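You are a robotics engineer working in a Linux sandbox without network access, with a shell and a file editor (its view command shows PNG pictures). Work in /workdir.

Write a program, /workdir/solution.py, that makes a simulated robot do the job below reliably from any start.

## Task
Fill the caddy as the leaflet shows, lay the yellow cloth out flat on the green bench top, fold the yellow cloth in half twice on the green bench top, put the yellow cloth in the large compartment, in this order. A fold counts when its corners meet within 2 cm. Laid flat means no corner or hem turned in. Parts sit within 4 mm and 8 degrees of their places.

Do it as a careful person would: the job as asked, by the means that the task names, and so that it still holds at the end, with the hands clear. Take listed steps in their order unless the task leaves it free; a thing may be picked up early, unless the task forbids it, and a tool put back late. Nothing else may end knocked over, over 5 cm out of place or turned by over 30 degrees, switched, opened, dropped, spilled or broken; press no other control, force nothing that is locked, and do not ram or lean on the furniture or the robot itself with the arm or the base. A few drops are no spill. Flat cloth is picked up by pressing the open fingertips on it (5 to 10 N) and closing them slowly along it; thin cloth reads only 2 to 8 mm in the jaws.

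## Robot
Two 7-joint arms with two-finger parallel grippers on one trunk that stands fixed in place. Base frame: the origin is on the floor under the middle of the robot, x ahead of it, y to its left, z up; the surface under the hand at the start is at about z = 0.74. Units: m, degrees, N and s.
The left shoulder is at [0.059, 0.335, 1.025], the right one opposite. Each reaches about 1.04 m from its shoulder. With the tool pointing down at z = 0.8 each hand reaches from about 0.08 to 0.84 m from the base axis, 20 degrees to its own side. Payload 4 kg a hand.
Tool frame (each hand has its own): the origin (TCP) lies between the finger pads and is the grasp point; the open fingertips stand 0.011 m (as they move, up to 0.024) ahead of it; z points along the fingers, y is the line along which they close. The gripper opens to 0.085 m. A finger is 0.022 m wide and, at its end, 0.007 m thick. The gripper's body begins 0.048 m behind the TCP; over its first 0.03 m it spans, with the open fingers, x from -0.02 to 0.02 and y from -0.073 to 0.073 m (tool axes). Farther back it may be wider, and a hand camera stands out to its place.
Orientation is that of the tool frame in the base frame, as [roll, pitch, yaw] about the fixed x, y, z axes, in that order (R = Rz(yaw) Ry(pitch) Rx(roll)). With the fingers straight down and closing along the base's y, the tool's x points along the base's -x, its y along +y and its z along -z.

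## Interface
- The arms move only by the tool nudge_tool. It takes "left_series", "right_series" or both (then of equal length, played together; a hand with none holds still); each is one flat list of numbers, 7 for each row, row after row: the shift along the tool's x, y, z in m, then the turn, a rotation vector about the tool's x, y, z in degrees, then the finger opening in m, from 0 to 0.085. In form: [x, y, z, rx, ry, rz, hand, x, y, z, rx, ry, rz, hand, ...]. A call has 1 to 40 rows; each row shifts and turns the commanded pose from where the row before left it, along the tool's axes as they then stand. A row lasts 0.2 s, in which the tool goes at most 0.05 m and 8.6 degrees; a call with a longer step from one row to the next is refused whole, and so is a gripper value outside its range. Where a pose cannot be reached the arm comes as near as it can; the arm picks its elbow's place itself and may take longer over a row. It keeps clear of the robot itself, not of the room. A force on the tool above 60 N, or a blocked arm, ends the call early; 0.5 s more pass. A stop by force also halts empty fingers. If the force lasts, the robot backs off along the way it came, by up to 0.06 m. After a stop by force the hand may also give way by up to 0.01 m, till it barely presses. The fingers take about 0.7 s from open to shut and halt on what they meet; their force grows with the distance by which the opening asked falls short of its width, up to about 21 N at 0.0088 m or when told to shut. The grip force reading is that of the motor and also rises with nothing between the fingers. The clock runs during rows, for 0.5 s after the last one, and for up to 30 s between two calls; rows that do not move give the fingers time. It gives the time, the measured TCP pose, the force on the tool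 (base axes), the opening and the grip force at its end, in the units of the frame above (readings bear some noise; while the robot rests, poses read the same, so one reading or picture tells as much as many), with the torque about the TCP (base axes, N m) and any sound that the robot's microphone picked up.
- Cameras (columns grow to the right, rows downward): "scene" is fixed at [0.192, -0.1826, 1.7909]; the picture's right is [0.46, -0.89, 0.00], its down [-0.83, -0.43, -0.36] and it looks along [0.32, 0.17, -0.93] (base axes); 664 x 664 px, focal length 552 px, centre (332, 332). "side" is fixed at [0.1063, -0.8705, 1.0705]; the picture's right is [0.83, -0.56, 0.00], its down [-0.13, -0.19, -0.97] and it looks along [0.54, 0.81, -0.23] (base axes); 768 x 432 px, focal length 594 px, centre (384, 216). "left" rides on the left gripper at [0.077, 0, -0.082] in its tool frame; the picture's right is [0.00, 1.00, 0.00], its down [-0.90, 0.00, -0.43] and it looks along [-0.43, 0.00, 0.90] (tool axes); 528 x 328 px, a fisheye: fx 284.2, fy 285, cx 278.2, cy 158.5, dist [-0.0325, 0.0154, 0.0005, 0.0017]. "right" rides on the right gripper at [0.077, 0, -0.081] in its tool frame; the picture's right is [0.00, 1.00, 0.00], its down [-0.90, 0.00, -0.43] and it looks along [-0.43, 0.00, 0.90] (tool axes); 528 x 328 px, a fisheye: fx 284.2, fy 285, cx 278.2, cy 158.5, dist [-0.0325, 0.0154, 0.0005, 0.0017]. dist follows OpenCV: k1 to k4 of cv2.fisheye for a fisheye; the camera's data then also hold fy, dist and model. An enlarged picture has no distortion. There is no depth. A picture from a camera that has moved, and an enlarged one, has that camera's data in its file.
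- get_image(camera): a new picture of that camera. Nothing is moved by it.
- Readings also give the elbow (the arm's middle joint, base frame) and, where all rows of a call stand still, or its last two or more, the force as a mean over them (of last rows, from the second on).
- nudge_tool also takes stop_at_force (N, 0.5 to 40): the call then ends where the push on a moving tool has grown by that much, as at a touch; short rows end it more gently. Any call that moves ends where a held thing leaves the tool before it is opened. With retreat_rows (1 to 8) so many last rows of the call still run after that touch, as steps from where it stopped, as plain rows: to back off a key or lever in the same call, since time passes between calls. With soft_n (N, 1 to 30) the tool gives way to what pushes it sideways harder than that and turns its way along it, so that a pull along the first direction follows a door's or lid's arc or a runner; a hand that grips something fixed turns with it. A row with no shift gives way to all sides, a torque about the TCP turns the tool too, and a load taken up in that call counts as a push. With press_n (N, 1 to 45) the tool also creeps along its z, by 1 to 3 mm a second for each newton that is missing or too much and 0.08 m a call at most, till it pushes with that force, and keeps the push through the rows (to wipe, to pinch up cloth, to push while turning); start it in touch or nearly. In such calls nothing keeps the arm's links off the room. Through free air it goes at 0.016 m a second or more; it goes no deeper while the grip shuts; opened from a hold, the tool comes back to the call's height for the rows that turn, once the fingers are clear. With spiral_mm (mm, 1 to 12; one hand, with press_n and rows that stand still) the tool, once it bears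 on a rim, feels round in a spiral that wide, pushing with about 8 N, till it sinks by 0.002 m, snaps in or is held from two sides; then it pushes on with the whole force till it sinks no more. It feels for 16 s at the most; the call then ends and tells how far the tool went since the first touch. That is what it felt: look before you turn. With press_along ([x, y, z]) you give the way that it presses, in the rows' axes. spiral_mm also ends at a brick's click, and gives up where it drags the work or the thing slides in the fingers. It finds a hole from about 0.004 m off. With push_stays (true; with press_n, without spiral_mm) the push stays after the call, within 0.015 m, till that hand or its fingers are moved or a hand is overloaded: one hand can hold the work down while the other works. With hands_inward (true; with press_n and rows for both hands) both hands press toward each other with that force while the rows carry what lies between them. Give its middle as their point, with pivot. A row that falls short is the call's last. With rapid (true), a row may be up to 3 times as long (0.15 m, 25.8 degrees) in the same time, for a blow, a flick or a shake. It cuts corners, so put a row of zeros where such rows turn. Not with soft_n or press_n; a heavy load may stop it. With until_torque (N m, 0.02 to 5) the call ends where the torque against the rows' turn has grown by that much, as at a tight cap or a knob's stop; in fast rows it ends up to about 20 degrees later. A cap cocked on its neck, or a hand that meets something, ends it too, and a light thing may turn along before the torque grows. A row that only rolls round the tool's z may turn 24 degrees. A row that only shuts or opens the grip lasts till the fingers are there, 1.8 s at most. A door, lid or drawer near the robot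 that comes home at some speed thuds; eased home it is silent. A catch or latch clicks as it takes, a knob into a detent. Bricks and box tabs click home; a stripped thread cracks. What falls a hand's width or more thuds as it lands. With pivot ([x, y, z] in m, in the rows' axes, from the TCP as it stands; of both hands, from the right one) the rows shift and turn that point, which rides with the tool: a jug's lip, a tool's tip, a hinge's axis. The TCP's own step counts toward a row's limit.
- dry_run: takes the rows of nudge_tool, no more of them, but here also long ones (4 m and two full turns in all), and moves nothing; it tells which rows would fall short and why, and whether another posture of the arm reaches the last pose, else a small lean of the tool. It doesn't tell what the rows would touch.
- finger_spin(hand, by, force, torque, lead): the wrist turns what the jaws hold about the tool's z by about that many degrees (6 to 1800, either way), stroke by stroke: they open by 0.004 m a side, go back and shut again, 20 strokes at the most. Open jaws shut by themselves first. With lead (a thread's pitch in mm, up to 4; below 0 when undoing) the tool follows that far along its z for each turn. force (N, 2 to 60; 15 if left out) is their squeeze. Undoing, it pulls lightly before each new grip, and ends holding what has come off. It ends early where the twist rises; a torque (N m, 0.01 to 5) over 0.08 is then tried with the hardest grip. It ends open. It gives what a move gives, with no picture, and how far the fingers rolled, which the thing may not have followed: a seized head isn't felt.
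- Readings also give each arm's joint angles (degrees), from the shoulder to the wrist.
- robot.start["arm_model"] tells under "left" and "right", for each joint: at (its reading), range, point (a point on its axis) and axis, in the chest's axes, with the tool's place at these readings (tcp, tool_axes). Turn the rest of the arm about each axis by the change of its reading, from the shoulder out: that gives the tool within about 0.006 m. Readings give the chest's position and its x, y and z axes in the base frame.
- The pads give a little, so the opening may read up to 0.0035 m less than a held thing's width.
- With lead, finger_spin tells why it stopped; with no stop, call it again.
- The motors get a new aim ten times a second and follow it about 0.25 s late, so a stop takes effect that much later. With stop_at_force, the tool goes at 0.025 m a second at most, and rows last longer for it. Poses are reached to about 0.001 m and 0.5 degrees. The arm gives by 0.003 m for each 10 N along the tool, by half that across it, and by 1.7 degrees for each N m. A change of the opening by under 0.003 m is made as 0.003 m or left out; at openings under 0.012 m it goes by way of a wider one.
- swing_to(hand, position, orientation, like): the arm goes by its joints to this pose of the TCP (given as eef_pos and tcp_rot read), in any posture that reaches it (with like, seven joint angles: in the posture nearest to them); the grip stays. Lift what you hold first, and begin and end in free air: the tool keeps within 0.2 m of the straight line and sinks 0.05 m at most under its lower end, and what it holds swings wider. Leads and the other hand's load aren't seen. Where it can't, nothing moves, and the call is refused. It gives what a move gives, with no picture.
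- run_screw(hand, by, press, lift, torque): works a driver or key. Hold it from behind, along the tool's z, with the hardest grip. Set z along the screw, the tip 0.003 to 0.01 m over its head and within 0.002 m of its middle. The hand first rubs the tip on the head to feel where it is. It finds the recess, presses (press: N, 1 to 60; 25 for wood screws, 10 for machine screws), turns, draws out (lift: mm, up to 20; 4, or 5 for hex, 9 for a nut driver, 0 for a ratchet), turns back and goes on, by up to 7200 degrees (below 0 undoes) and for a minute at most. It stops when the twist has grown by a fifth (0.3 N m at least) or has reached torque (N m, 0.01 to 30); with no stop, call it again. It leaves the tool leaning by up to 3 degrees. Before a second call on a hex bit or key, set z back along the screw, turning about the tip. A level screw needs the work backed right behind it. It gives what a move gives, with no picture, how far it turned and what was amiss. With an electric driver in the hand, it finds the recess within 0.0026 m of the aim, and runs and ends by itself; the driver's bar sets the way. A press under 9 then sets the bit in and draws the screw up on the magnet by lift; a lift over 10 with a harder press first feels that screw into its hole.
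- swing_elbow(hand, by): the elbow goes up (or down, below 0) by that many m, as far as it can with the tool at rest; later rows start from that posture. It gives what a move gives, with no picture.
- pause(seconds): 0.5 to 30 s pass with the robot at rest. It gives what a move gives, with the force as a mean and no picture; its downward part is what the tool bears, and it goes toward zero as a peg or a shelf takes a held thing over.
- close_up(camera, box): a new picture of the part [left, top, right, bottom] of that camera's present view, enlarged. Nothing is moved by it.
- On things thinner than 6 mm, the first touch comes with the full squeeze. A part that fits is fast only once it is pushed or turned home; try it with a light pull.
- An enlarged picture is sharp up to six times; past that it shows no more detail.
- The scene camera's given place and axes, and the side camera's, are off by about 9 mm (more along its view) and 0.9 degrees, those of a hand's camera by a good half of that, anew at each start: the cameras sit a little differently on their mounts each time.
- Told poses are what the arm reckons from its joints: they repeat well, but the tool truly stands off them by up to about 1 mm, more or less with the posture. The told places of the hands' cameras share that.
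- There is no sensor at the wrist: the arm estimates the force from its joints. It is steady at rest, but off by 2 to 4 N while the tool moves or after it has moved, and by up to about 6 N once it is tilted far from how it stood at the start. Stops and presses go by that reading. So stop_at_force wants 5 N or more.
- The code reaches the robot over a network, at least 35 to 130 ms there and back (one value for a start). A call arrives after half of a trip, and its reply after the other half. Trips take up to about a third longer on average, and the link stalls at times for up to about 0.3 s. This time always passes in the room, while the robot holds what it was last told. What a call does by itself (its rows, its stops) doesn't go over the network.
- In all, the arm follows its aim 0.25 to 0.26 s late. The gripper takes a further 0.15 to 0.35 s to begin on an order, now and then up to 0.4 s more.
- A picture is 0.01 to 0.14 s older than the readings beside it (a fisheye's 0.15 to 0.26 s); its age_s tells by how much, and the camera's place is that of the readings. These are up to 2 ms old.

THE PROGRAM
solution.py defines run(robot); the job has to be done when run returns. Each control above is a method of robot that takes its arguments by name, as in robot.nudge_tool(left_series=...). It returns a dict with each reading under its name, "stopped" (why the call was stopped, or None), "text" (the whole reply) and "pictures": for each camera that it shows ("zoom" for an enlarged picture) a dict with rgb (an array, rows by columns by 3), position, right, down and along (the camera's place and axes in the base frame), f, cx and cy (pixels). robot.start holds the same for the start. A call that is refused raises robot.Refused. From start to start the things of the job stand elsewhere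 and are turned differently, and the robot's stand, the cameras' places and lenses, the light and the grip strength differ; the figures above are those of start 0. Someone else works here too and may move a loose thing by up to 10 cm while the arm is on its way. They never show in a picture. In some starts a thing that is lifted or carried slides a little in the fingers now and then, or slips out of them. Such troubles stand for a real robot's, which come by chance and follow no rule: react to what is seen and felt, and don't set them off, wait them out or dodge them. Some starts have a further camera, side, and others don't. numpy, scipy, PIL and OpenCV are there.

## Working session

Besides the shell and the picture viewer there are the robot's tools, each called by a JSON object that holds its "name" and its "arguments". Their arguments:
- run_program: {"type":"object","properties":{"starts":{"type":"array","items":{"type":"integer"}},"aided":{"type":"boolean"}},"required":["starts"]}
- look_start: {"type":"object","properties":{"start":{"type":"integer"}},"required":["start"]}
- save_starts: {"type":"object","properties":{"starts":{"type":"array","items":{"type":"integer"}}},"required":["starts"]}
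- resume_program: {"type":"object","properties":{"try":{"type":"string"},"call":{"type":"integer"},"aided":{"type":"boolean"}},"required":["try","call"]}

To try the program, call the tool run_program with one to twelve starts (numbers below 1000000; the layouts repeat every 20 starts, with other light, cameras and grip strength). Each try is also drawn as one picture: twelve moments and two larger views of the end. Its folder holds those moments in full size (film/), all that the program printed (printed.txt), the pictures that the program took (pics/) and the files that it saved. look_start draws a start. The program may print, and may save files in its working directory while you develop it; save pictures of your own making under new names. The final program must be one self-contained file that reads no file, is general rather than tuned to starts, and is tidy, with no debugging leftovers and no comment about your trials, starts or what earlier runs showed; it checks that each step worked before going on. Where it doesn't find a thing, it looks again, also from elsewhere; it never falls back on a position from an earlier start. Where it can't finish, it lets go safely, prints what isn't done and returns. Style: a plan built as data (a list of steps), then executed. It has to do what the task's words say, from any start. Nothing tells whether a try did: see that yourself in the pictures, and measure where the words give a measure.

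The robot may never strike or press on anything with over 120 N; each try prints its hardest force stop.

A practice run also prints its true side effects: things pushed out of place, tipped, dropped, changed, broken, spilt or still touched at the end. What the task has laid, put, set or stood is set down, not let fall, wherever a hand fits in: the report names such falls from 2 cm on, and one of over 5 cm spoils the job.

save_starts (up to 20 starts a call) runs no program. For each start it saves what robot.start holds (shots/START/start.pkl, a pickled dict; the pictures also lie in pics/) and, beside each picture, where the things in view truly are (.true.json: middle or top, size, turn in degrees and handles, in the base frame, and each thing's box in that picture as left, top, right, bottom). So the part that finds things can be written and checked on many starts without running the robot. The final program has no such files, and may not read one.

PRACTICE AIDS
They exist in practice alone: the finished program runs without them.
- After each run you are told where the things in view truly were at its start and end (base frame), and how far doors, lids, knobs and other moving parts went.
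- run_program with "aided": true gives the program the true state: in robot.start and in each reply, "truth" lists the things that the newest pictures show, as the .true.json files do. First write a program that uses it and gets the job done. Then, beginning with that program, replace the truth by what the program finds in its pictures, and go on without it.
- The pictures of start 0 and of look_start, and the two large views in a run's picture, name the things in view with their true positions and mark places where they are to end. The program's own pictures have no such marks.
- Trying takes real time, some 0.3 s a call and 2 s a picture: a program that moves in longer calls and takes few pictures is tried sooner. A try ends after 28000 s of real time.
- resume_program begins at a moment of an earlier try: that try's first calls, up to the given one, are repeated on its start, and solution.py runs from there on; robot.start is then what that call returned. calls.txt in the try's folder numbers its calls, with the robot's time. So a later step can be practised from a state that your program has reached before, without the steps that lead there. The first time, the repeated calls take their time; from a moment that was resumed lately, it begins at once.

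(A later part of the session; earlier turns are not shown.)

View /workdir/my/a.png

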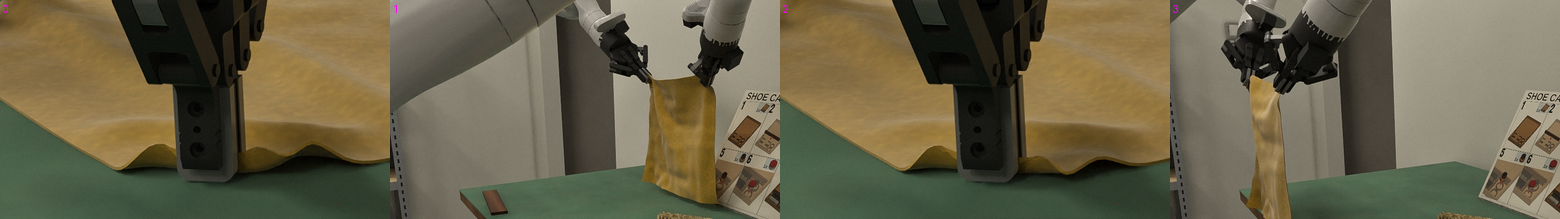

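```bash
cd /workdir; wc -l dev/src/*.py; cat dev/build.sh; cat dev/src/10_motion.py
```

```text
  419 dev/src/10_motion.py
   81 dev/src/20_camera.py
  201 dev/src/30_sight.py
  244 dev/src/40_things.py
   80 dev/src/50_workplace.py
  310 dev/src/60_filling.py
   74 dev/src/70_sheet.py
  192 dev/src/75_holds.py
  227 dev/src/80_cloth.py
 1828 total
#!/bin/bash
# usage: build.sh [experiment.py]  -> /workdir/solution.py
cd /workdir/dev
first=1; : > lib.py
for f in src/*.py; do [ $first = 1 ] || printf '\n\n' >> lib.py; first=0; cat $f >> lib.py; done
if [ -n "$1" ]; then cat lib.py dbg.py $@ > ../solution.py; else cp lib.py ../solution.py; fi
python3 -c "import ast;ast.parse(open('/workdir/solution.py').read())"
"""Fill a shoe care caddy, then spread, fold and stow its cloth, with two arms."""
import itertools
from dataclasses import dataclass, field, replace

import cv2
import numpy as np
from scipy import ndimage
from scipy.optimize import least_squares, minimize
from scipy.spatial import cKDTree
from scipy.spatial.transform import Rotation

SIDES = ("left", "right")
UP = np.array([0.0, 0.0, 1.0])
BENCH = 0.74
WIDE_OPEN = 0.085


class Trouble(Exception):
    """A step cannot go on as planned."""


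# ---------------------------------------------------------------- geometry

def unit(vector):
    vector = np.asarray(vector, float)
    return vector / (np.linalg.norm(vector, axis=-1, keepdims=True) + 1e-12)


def length(vector):
    return np.linalg.norm(vector, axis=-1)


def wrap(angle, period=360.0):
    return (angle + period / 2) % period - period / 2


def bearing(vector):
    return float(np.degrees(np.arctan2(vector[1], vector[0])))


def toward(angle):
    return np.array([np.cos(np.radians(angle)), np.sin(np.radians(angle))])


def across(vector):
    """The vector turned a quarter turn to the left."""
    vector = np.asarray(vector)
    return np.stack([-vector[..., 1], vector[..., 0]], -1)


def cross2(a, b):
    return a[..., 0] * b[..., 1] - a[..., 1] * b[..., 0]


def at_height(points, z):
    points = np.asarray(points, float)[..., :2]
    return np.concatenate([points, np.broadcast_to(z, points.shape[:-1])[..., None]], -1)


def spin(angle):
    c, s = toward(angle)
    return np.array([[c, -s, 0.0], [s, c, 0.0], [0.0, 0.0, 1.0]])


def turn_matrix(rotvec):
    return cv2.Rodrigues(np.asarray(rotvec, float))[0]


def turn_vector(matrix):
    return Rotation.from_matrix(matrix).as_rotvec()


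def block(xs, ys, zs):
    """The corners of a box."""
    return np.array(list(itertools.product(xs, ys, zs)))


@dataclass(frozen=True)
class Spot:
    """A place and a turn on the level."""
    xy: np.ndarray
    yaw: float = 0.0

    def place(self, points):
        points = np.asarray(points, float)
        size = points.shape[-1]
        return points @ spin(self.yaw)[:size, :size].T + at_height(self.xy, 0.0)[:size]

    def local(self, points):
        return (np.asarray(points)[..., :2] - self.xy) @ spin(self.yaw)[:2, :2]

    def gap(self, points, size):
        """How far points lie outside a rectangle of this size that stands here."""
        over = np.abs(self.local(points)) - np.asarray(size[:2]) / 2
        return length(np.maximum(over, 0.0)) + np.minimum(over.max(-1), 0.0)


FINGERS_DOWN = np.diag([-1.0, 1.0, -1.0])


@dataclass(frozen=True)
class Pose:
    """A tool pose: the hand's camera looks along `heading`; `lean` tips the tool about the base's x and y."""
    pos: np.ndarray
    heading: float = 0.0
    lean: np.ndarray = field(default_factory=lambda: np.zeros(2))

    @property
    def axes(self):
        return turn_matrix(np.radians([*self.lean, 0.0])) @ spin(self.heading) @ FINGERS_DOWN

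    @staticmethod
    def from_axes(pos, axes):
        pivot = np.cross(-UP, axes[:, 2])
        lean = unit(pivot) * np.arctan2(length(pivot), -axes[2, 2])
        upright = turn_matrix(-lean) @ axes
        return Pose(np.array(pos, float), bearing(-upright[:, 0]), np.degrees(lean[:2]))

    def shifted(self, shift):
        return replace(self, pos=self.pos + shift)

    def at(self, z):
        return replace(self, pos=at_height(self.pos, z))

    def blend(self, other, share):
        return Pose(self.pos + share * (other.pos - self.pos),
                    self.heading + share * (other.heading - self.heading),
                    self.lean + share * (other.lean - self.lean))


def lean_toward(direction, angle):
    """The lean that swings the fingertips toward a level direction."""
    return -across(unit(np.asarray(direction)[:2])) * angle


def fingertip(opening):
    """How far the fingertips stand ahead of the TCP."""
    return np.sqrt(0.0605 ** 2 - (opening / 2 - 0.0052) ** 2) - 0.0367


# Balls (x, y, z, radius in the tool frame) that stand for the fingers, the gripper, its camera and the wrist.
HAND_BALLS = np.array([(0, 0.025, 0, 0.025), (0, -0.025, 0, 0.025), (0, 0.04, -0.05, 0.035), (0, -0.04, -0.05, 0.035),
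                       (0, 0, -0.11, 0.05), (0.077, 0, -0.095, 0.035), (0, 0, -0.22, 0.09)])


def with_tips_at(point, heading, lean=np.zeros(2), opening=0.0):
    """The pose that has the point midway between the fingertips."""
    pose = Pose(np.asarray(point, float), heading, lean)
    return pose.shifted(-fingertip(opening) * pose.axes[:, 2])


# ---------------------------------------------------------------- arms

class Arm:
    """One arm's kinematics, its commanded pose and its latest readings."""

    ELBOW_CHOICES = (-30, -10, -50, 10, -70, 30)

    def __init__(self, side, start):
        self.side = side
        self.sign = 1.0 if side == "left" else -1.0
        model = start["arm_model"][side]
        chest, origin = np.array(start["chest axes"]).T, np.array(start["chest position"])
        self.reference = np.radians(model["at"])
        self.limits = np.radians(model["range"])
        self.points = np.array(model["point"]) @ chest.T + origin
        self.pivots = unit(np.array(model["axis"]) @ chest.T)
        self.tcp = chest @ model["tcp"] + origin
        self.tool = Rotation.from_matrix(chest @ np.array(model["tool_axes"]).T).as_matrix()
        tip, self.straight_axes, joints, _ = self.forward(np.zeros(7))
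        self.shoulder = at_height(joints[0], joints[1][2])
        self.links = np.diff([joints[1][2], joints[3][2], joints[5][2], tip[2]])
        self.room = lambda pose: 1.0
        self.take_readings(start)
        self.aim = self.pose
        self.opening = min(self.width, WIDE_OPEN)

    def take_readings(self, reply):
        axes = Rotation.from_euler("xyz", reply[f"{self.side}_tcp_rot"], degrees=True).as_matrix()
        self.pose = Pose.from_axes(reply[f"{self.side}_eef_pos"], axes)
        self.joints = np.radians(reply[f"{self.side}_joint angles"])
        self.width = reply[f"{self.side}_grip_width"]
        self.force = np.array(reply.get(f"{self.side}_mean force", reply[f"{self.side}_contact_force"]))

    def forward(self, joints):
        turn, shift, points, pivots = np.eye(3), np.zeros(3), [], []
        for angle, point, pivot in zip(joints - self.reference, self.points, self.pivots):
            points.append(turn @ point + shift)
            pivots.append(turn @ pivot)
            step = turn_matrix(pivot * angle)
            shift = shift + turn @ (point - step @ point)
            turn = turn @ step
        return turn @ self.tcp + shift, turn @ self.tool, np.array(points), np.array(pivots)

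    def settle(self, joints, pose):
        """The nearest joint angles that give the pose, or None."""
        goal = pose.axes
        for _ in range(12):
            tip, axes, points, pivots = self.forward(joints)
            error = np.concatenate([pose.pos - tip, 0.3 * cv2.Rodrigues(goal @ axes.T)[0].ravel()])
            if length(error) < 3e-4:
                return joints
            jacobian = np.vstack([np.cross(pivots, tip - points).T, 0.3 * pivots.T])
            step = jacobian.T @ np.linalg.solve(jacobian @ jacobian.T + 1e-5 * np.eye(6), error)
            joints = joints + step * min(1.0, 0.4 / np.abs(step).max())
        return None

    def margin(self, joints):
        """Degrees left to the nearest joint limit."""
        return float(np.degrees(np.minimum(joints - self.limits[:, 0], self.limits[:, 1] - joints).min()))

    def posture_with(self, pose, elbow):
        """Joint angles for a pose with the third joint at about `elbow` degrees, or None."""
        upper, fore, hand = self.links
        reach = pose.pos - hand * pose.axes[:, 2] - self.shoulder
        bend = (reach @ reach - upper ** 2 - fore ** 2) / (2 * upper * fore)
        if abs(bend) > 0.995:
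            return None
        q3, q4 = np.radians(elbow), np.arccos(bend)
        out, aside, along = fore * np.sin(q4) * np.cos(q3), fore * np.sin(q4) * np.sin(q3), upper + fore * bend
        if abs(reach[2]) > np.hypot(out, along):
            return None
        q2 = np.arccos(reach[2] / np.hypot(out, along)) - np.arctan2(out, along)
        ahead = out * np.cos(q2) + along * np.sin(q2)
        q1 = np.arctan2(aside, ahead) - self.sign * np.arctan2(reach[1], reach[0])
        joints = np.array([q1, q2, q3, q4, 0.0, 0.0, 0.0])
        wrist = self.straight_axes @ self.forward(joints)[1].T @ pose.axes @ self.straight_axes.T
        joints[4:] = (self.sign * np.arctan2(wrist[1, 2], wrist[0, 2]), np.arccos(np.clip(wrist[2, 2], -1, 1)),
                      self.sign * np.arctan2(wrist[2, 1], -wrist[2, 0]))
        return self.settle(joints, pose)

    def posture(self, pose, margin=8.0):
        """Comfortable joint angles for a pose that is clear of the room, or None."""
        if self.room(pose) < 0.004:
            return None
        for elbow in self.ELBOW_CHOICES:
            joints = self.posture_with(pose, elbow)
            if joints is not None and self.margin(joints) >= margin:
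                return joints
        return None

    def follow(self, joints, poses, margin=3.0):
        """The joint angles after running through the poses, or None where a joint runs out."""
        for pose in poses:
            joints = self.settle(joints, pose)
            if joints is None or self.margin(joints) < margin:
                return None
        return joints

    def wind(self, joints, start, goal, short=False):
        """The goal with its heading unwrapped for a straight move from start, and the joints there."""
        least = wrap(goal.heading - start.heading)
        for change in (least,) if short else (least, least - np.copysign(360.0, least)):
            end = replace(goal, heading=start.heading + change)
            count = 1 + int(max(length(end.pos - start.pos) / 0.08, abs(change) / 30,
                                length(end.lean - start.lean) / 20))
            poses = [start.blend(end, (k + 1) / count) for k in range(count)]
            reached = self.follow(joints, poses, min(3.0, self.margin(joints)))
            if reached is not None and min(map(self.room, poses)) > min(0.0, self.room(start) - 0.002):
                return end, reached
        return None, None

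    def can_run(self, route):
        """Whether the arm can go along these straight legs from where it is."""
        pose, joints = self.aim, self.joints
        for goal in route:
            pose, joints = self.wind(joints, pose, goal)
            if pose is None:
                return False
        return True

    def spare_reach(self, wrists):
        """How far places of the wrist lie within its reach."""
        distance = length(wrists - self.shoulder)
        return np.minimum(self.links[:2].sum() - distance, distance - 0.29)

    def around(self, azimuth, radius, z):
        return at_height(self.shoulder[:2] + radius * toward(azimuth), z)

    def raised(self, pose, height):
        """The pose at this height or more, drawn toward the middle of the arm's range as far as its reach needs."""
        pose = pose.at(max(pose.pos[2], height))
        middle = Pose(self.around(bearing(pose.pos - self.shoulder), 0.5, pose.pos[2]), pose.heading)
        options = (pose.blend(middle, share) for share in (0.0, 0.1, 0.2, 0.4, 0.7))
        return next((option for option in options if self.posture(option) is not None), middle)

    def routes(self, goal, height):
        """Ways to a goal that cross over at this height or more, the plainest first."""
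        start = self.aim
        up, over = self.raised(start, height), self.raised(goal, height)
        yield [up, over, goal]
        azimuth = np.mean([bearing(pose.pos - self.shoulder) for pose in (start, goal)])
        middle = self.around(azimuth, 0.5, max(height, min(up.pos[2], over.pos[2])))
        for heading in (start.heading, goal.heading, self.sign * 140):
            yield [up, Pose(middle, heading), over, goal]
        for share in (0.5, 0.0):
            yield [replace(up, lean=up.lean * share), Pose(middle, self.sign * 140), over, goal]


def eased(count):
    """Shares of a move after each of its rows, starting and ending gently."""
    ramp = np.arange(1, count + 1)
    speed = np.minimum(np.minimum(ramp, ramp[::-1]) / 2.5, 1.0)
    return np.cumsum(speed) / speed.sum()


def rows_needed(start, goal, speed):
    steps = max(length(goal.pos - start.pos) / (0.2 * speed),
                (abs(goal.heading - start.heading) + length(goal.lean - start.lean)) / 8.0)
    return next(n for n in itertools.count(max(1, int(steps))) if np.diff(eased(n), prepend=0).max() * steps <= 1)


class Rig:
    """The robot's controls, in base-frame poses."""

    def __init__(self, robot):
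        self.robot = robot
        self.arms = {side: Arm(side, robot.start) for side in SIDES}
        self.left, self.right = self.arms["left"], self.arms["right"]

    def other(self, arm):
        return self.right if arm is self.left else self.left

    def call(self, control, **arguments):
        reply = getattr(self.robot, control)(**arguments)
        for arm in self.arms.values():
            arm.take_readings(reply)
        return reply

    def rest(self, seconds=0.5):
        self.call("pause", seconds=seconds)

    def play(self, tracks, **options):
        """Runs {arm: [(pose, opening), ...]} row by row; returns why it stopped, or None."""
        total = len(next(iter(tracks.values())))
        size = int(np.ceil(total / np.ceil(total / 40)))
        for first in range(0, total, size):
            series = {}
            for arm, track in tracks.items():
                rows = []
                for pose, opening in track[first:first + size]:
                    axes = arm.aim.axes
                    rows += [*(axes.T @ (pose.pos - arm.aim.pos)), *np.degrees(turn_vector(axes.T @ pose.axes)),
                             min(max(opening, 0.0), WIDE_OPEN)]
                    arm.aim, arm.opening = pose, opening
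                series[f"{arm.side}_series"] = [round(float(value), 6) for value in rows]
            stopped = self.call("nudge_tool", **series, **options)["stopped"]
            for arm in tracks:
                off = np.degrees(length(turn_vector(arm.aim.axes.T @ arm.pose.axes)))
                if stopped or "press_n" in options or length(arm.aim.pos - arm.pose.pos) > 0.008 or off > 3:
                    arm.aim = arm.pose
            if stopped:
                return stopped
        return None

    def move(self, routes, speed=0.2, openings=None, still=0, **options):
        """Moves {arm: [poses]} along straight legs, the arms in step; returns why it stopped, or None."""
        openings = {arm: (openings or {}).get(arm, arm.opening) for arm in routes}
        tracks = {arm: [] for arm in routes}
        last = {arm: (arm.aim, arm.joints) for arm in routes}
        for goals in zip(*routes.values()):
            legs = {}
            for arm, goal in zip(routes, goals):
                start, joints = last[arm]
                last[arm] = arm.wind(joints, start, goal)
                if last[arm][0] is None:
                    raise Trouble(f"the {arm.side} arm cannot reach {np.round(goal.pos, 3)}")
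                legs[arm] = (start, last[arm][0])
            count = max(rows_needed(start, goal, speed) for start, goal in legs.values())
            for arm, (start, goal) in legs.items():
                tracks[arm] += [(start.blend(goal, share), openings[arm]) for share in eased(count)]
        for track in tracks.values():
            track += track[-1:] * still
        return self.play(tracks, **options)

    def go(self, arm, *poses, opening=None, **options):
        return self.move({arm: poses}, openings=None if opening is None else {arm: opening}, **options)

    def grip(self, openings, rows=1):
        """Changes the openings {arm: opening} in so many rows, with the tools at rest."""
        self.play({arm: [(arm.aim, value) for value in np.linspace(arm.opening, opening, rows + 1)[1:]]
                   for arm, opening in openings.items()})

    def feel(self, arm, goal, expected):
        """Moves toward a goal till the tool touches; a touch above the height expected is felt for once more."""
        for _ in range(2):
            touched = self.go(arm, goal, speed=0.03, stop_at_force=7)
            if not touched or arm.pose.pos[2] < expected + 0.002:
                break
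        return bool(touched)

    def bear_down(self, arm, poses, newtons):
        """Runs through poses, one a row, while pressing straight down."""
        down = [float(value) for value in -arm.aim.axes[2]]
        self.play({arm: [(pose, arm.opening) for pose in poses]}, press_n=newtons, press_along=down)

    def swing(self, arm, pose, joints):
        """Goes by the joints to a pose, in the posture given."""
        angles = Rotation.from_matrix(pose.axes).as_euler("xyz", degrees=True)
        reply = self.call("swing_to", hand=arm.side, position=[float(v) for v in pose.pos],
                          orientation=[float(v) for v in angles], like=[float(v) for v in np.degrees(joints)])
        arm.aim = arm.pose if reply["stopped"] or length(arm.pose.pos - pose.pos) > 0.008 else pose
        return reply["stopped"]

    def travel(self, arm, goal, height, **options):
        """Rises to a height, crosses over and comes down to the goal."""
        route = next(filter(arm.can_run, arm.routes(goal, height)), None)
        if route is None:
            raise Trouble(f"the {arm.side} arm finds no way to {np.round(goal.pos, 3)}")
        return self.go(arm, *route, **options)

    def trim(self, arm, goal):
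        """Takes out what the measured pose is off from the goal."""
        for _ in range(3):
            shift, turn = goal.pos - arm.pose.pos, goal.axes @ arm.pose.axes.T
            if length(shift) < 4e-4 and length(turn_vector(turn)) < np.radians(0.15):
                break
            aim = Pose.from_axes(arm.aim.pos + 0.8 * shift, turn_matrix(0.8 * turn_vector(turn)) @ arm.aim.axes)
            self.play({arm: [(aim, arm.opening)] * 2})
```

```bash
cd /workdir; cat dev/src/70_sheet.py dev/src/75_holds.py
```

```text
# ---------------------------------------------------------------- the cloth as it is seen

CLOTH_SIDE = 0.293
STEP = 0.001


@dataclass(frozen=True)
class Corner:
    """A point of the outline; `trust` runs from 0 for a blunt bend to 1 for a crisp right angle."""
    index: int
    tip: np.ndarray
    inward: np.ndarray
    trust: float


class Sheet:
    """The cloth's outline, as points one STEP apart that run anticlockwise."""

    def __init__(self, chart, line):
        self.chart = chart
        line = ndimage.gaussian_filter1d(line, 1.2, axis=0, mode="wrap")
        line = line if np.sum(cross2(line, np.roll(line, -1, 0))) > 0 else line[::-1]
        run = np.concatenate([[0.0], np.cumsum(length(np.diff(line, axis=0)))])
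        self.line = np.stack([np.interp(np.arange(0, run[-1], STEP), run, values) for values in line.T], -1)
        self.cover = area(self.line) / CLOTH_SIDE ** 2
        centre, size, yaw = cv2.minAreaRect(np.float32(self.line))
        self.spot = Spot(np.array(centre), yaw if size[0] >= size[1] else yaw + 90)
        self.size = np.array([max(size), min(size)])
        self.unseen = self.line[chart.read(chart.gaps(~chart.seen), self.line) < 0.003]
        self.corners = self.find_corners()

    def stretch(self, index, first, last):
        """The points from `first` to `last` metres along the outline, counted from an index."""
        steps = np.linspace(first, last, int(abs(last - first) / STEP) + 1) / STEP
        return self.line[(index + np.int32(np.round(steps))) % len(self.line)]

    def angles(self, reach):
        """The inner angle at each point, taken this far to both sides."""
        ahead, behind = (np.roll(self.line, way * int(reach / STEP), 0) - self.line for way in (-1, 1))
        return np.degrees(np.arctan2(cross2(ahead, behind), np.sum(ahead * behind, -1))) % 360

    def find_corners(self):
        near, far = self.angles(0.009), self.angles(0.028)
        sharp = near + far
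        peaks = np.flatnonzero((sharp == ndimage.minimum_filter1d(sharp, 41, mode="wrap")) & (far < 145))
        corners = []
        for index in peaks:
            sides = [self.stretch(index, way * 0.004, way * 0.03) for way in (1, -1)]
            inward = unit(sum(unit(side[-1] - side[0]) for side in sides))
            trust = np.exp(-0.5 * (((far[index] - 93) / 16) ** 2 + ((near[index] - 100) / 20) ** 2))
            corners.append(Corner(index, self.line[index] - 0.0015 * inward, inward, float(trust)))
        return corners

    def straight(self, corner, way):
        """How far the outline runs on from a corner before it bends off."""
        points = self.stretch(corner.index, 0.0, way * 1.1 * CLOTH_SIDE)
        onward = np.sum(unit(points[35:-20] - points[0]) * unit(points[55:] - points[35:-20]), -1)
        return STEP * (45 + np.argmax(np.append(onward < 0.9, True)))

    def hem_point(self, corner, way, run):
        """A point of the hem this far from a corner, and the way into the cloth there."""
        edge = self.stretch(corner.index, way * (run - 0.015), way * (run + 0.005))
        return edge[-6], way * across(unit(edge[-1] - edge[0]))

    def square(self):
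        """The four outermost corners in order, or None if the outline is not that of an opened cloth."""
        rays = [toward(self.spot.yaw + turn) for turn in (45, 135, 225, 315)]
        if self.cover < 0.92 or len(self.corners) < 4 or self.flaw() > 0.025:
            return None
        return [max(self.corners, key=lambda corner: corner.tip @ ray) for ray in rays]

    def flaw(self):
        """How far the outline is at worst from that of the flat cloth."""
        return float(np.abs(self.spot.gap(self.line, (CLOTH_SIDE, CLOTH_SIDE))).max())
# ---------------------------------------------------------------- holding and laying cloth

def nod(angle):
    return turn_matrix(np.radians([0.0, angle, 0.0]))


@dataclass(frozen=True)
class Nip:
    """Where cloth is pinched up: the fingers meet at `point`, closing along `inward`, toward the cloth's body.

    With `still` at 1 the inner finger rests and the outer one goes the whole `span`; at 0 both go alike.
    In the air `inward` is turned by `slant` from the way that the cloth hangs.
    """
    point: np.ndarray
    inward: np.ndarray
    slant: float = 0.0
    span: float = 0.044
    still: float = 1.0
    flip: float = 0.0

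    @staticmethod
    def at_edge(edge, inward, slant=0.0):
        return Nip(edge + 0.058 * inward, inward, slant)


@dataclass(frozen=True)
class Hold:
    """A hand at a Nip; `facing` (1 or -1) picks the side that its camera is on, `pitch` leans it that way."""
    arm: Arm
    nip: Nip
    facing: int
    pitch: float

    def pose(self, point, height, turn, opening):
        axes = turn @ spin(90 * self.facing) @ nod(self.pitch) @ FINGERS_DOWN
        height += 0.008 * abs(toward(self.pitch)[1])
        return Pose.from_axes(at_height(point, BENCH + height) - fingertip(opening) * axes[:, 2], axes)

    def on_bench(self, height, opening=0.0, roll=0.0):
        nip = self.nip
        point = nip.point - nip.inward * nip.still * opening / 2
        return self.pose(point, height, spin(bearing(nip.inward)) @ nod(-roll), opening)

    def in_lane(self, lane, offset, stage, opening=0.0):
        back, aside, height, sag, roll = stage
        turn = spin(lane.yaw) @ nod(sag) @ spin(self.nip.slant) @ nod(-roll) @ spin(self.nip.flip)
        return self.pose(lane.place([back, aside + offset]), height, turn, opening)


@dataclass(frozen=True)
class Lay:
    """How hanging cloth is laid in a lane, a Spot at the hands' last place that points along the trailing cloth."""
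    hang: float             # length of what hangs from the fingers
    width: float
    drag: float             # how far the hem is drawn over the bench as the cloth comes down
    roll: float             # how far the fingers lean in the end
    low: float              # their height then
    sway: float = 0.0       # a last drag to one side and back, which draws out pleats

    @property
    def course(self):
        """Stages: distance back along the lane, distance aside, height, slope of the cloth, lean of the fingers on it."""
        last = 0.6 * self.sway
        run = self.hang + self.drag
        stages = [(last + run, 0, self.hang + 0.02, 65, 90), (last + 0.45 * run, 0, 0.5 * self.hang, 40, 57 + self.roll / 2),
                  (last, 0, self.low, 0, self.roll)]
        return stages + [(share * last, aside * self.sway, self.low, 0, self.roll)
                         for share, aside in ((0.67, 0.7), (0.25, -0.7), (0, 0)) if self.sway]

    @property
    def parting(self):
        return [(-0.03, 0, 0.045, 0, self.roll), (-0.035, 0, 0.11, 0, self.roll / 2)]

    def ground(self):
        """Points round where the cloth will rest, and round all that it and the hands sweep."""
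        def rim(front, back, half):
            share = np.linspace(0, 1, 7)
            return np.array([(front + s * (back - front), y) for s in share for y in (-half, half)]
                            + [(x, half * (2 * s - 1)) for s in share[1:-1] for x in (front, back)])
        return (rim(-0.04, self.hang, self.width / 2),
                rim(-0.04 - 0.002 * self.roll, self.course[0][0], self.width / 2 + 0.7 * self.sway))


@dataclass(frozen=True)
class Move:
    """Cloth taken up by one or two Holds, `gap` apart with the first on the lane's left, and laid in a lane."""
    holds: tuple
    gap: float
    lay: Lay
    lane: Spot

    def poses(self, stage, opening=0.0):
        return {hold.arm: hold.in_lane(self.lane, side * self.gap / 2, stage, opening)
                for hold, side in zip(self.holds, (1, -1))}

    def rising(self):
        """Poses from the pinch up to the head of the lane."""
        lifted = {hold.arm: hold.on_bench(0.05, roll=0) for hold in self.holds}
        head, lay = self.lay.course[0], self.lay
        first, last = np.mean([hold.nip.point for hold in self.holds], 0), self.lane.place(head[:2])
        chord = self.holds[0].nip.point - self.holds[-1].nip.point
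        yaw = bearing(-across(chord) if len(self.holds) > 1 else self.holds[0].nip.inward) + self.holds[0].nip.flip
        midway = Spot(first + 0.5 * (last - first), yaw + 0.5 * wrap(self.lane.yaw - yaw))
        return [lifted, replace(self, lane=midway).poses((0, 0, 0.8 * lay.hang + 0.03, 70, 75)), self.poses(head)]

    def keys(self):
        return self.rising() + [self.poses(stage) for stage in self.lay.course[1:] + self.lay.parting]


def arms_gap(postures):
    """The least distance between two arms' forearms and hands, given {arm: joints}."""
    bodies = []
    for arm, joints in postures.items():
        tip, axes, points, _ = arm.forward(joints)
        wrist = tip - arm.links[2] * axes[:, 2]
        centres = np.vstack([tip + HAND_BALLS[:, :3] @ axes.T, np.linspace(wrist, points[3], 6)])
        bodies.append((centres, np.concatenate([HAND_BALLS[:, 3], np.full(6, 0.08)])))
    (ones, radii), (others, more) = bodies
    return float(np.min(length(ones[:, None] - others) - radii[:, None] - more))


class Planner:
    """Finds hands and lanes for cloth."""

    PITCHES = (0, 10, -10, 20, -20)

    def __init__(self, place):
        self.place, self.bench = place, place.bench

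    def room(self, points):
        return self.bench.room(points, but=self.bench.cloth)

    def holds(self, arm, nip):
        """The Holds that an arm can take at a Nip, with their postures, the plainest first."""
        fingers = nip.point + np.outer([-nip.span * (1 + nip.still) / 2, nip.span * (1 - nip.still) / 2], nip.inward)
        if min(self.room(fingers).min() - 0.02, self.bench.inset(fingers).min() - 0.005) < 0:
            return []
        holds = (Hold(arm, nip, facing, pitch) for pitch in self.PITCHES for facing in (1, -1))
        return [(hold, joints) for hold in holds if (joints := arm.posture(hold.on_bench(0.0))) is not None]

    def crews(self, nips):
        """Ways to share Nips out among the hands: each a list of (Hold, posture), the plainest first."""
        crews = []
        for arms in itertools.permutations(self.place.arms, len(nips)):
            if arms[0].sign * (nips[0].point - nips[-1].point)[1] < 0:
                continue
            for crew in itertools.product(*(self.holds(arm, nip) for arm, nip in zip(arms, nips))):
                gap = arms_gap({hold.arm: joints for hold, joints in crew}) if len(crew) > 1 else 1.0
                if gap > 0.005:
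                    twist = sum(abs(np.degrees(joints[6])) for _, joints in crew)
                    crews.append((sum(abs(hold.pitch) for hold, _ in crew) + twist / 40 - 200 * min(gap, 0.05), crew))
        return [crew for _, crew in sorted(crews, key=lambda pair: pair[0])]

    def lanes(self, holds, gap, lay, yaws, home):
        """Lanes with room for a Lay, within the arms' reach and near `home`, the best first, each with its cost."""
        grid = block(np.arange(0.2, 0.86, 0.02), np.arange(-0.4, 0.66, 0.03), [0.0])[:, :2]
        rest, sweep = lay.ground()
        lanes = []
        for yaw, cost in yaws:
            turned = Move(holds, gap, lay, Spot(np.zeros(2), yaw))
            resting, swept = (grid[:, None] + turned.lane.place(points) for points in (rest, sweep))
            room = np.minimum(self.room(swept).min(1), self.bench.inset(resting).min(1))
            spare = np.min([arm.spare_reach(at_height(grid, 0.0) + pose.pos - arm.links[2] * pose.axes[:, 2])
                            for stage in lay.course + lay.parting for arm, pose in turned.poses(stage).items()], 0)
            cost += length(resting.mean(1) - home) + 4 * np.maximum(0.04 - room, 0) + 4 * np.maximum(0.04 - spare, 0)
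            lanes += [(cost[k], Spot(grid[k], yaw)) for k in np.flatnonzero((room > 0.005) & (spare > 0.01))]
        return sorted(lanes, key=lambda pair: pair[0])

    def feasible(self, move, crew):
        state = {hold.arm: (hold.on_bench(0.0), joints) for hold, joints in crew}
        for poses in move.keys():
            for arm, goal in poses.items():
                state[arm] = arm.wind(state[arm][1], state[arm][0], goal, short=True)
                if state[arm][0] is None or arm.posture(goal, 5) is None:
                    return False
            if len(crew) > 1 and arms_gap({arm: joints for arm, (_, joints) in state.items()}) < 0.0:
                return False
        return True

    def move(self, nips, gap, lay, home, turn_cost=0.002):
        """The best Move for these Nips, or None."""
        options = []
        for rank, crew in enumerate(self.crews(nips)[:6]):
            holds = tuple(hold for hold, _ in crew)
            if len(holds) > 1:
                yaws = [(turn + 90 - 90 * holds[0].arm.sign, turn_cost * abs(turn)) for turn in range(-48, 49, 12)]
            else:
                yaws = [(yaw, abs(wrap(yaw - nips[0].flip - bearing(nips[0].inward))) / 3000) for yaw in range(0, 360, 15)]
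            lanes = self.lanes(holds, gap, lay, yaws, home)
            options += [(cost + 0.03 * rank, Move(holds, gap, lay, lane), crew) for cost, lane in lanes[:8] + lanes[8:200:12]]
        options.sort(key=lambda option: option[0])
        return next((move for _, move, crew in options if self.feasible(move, crew)), None)
```

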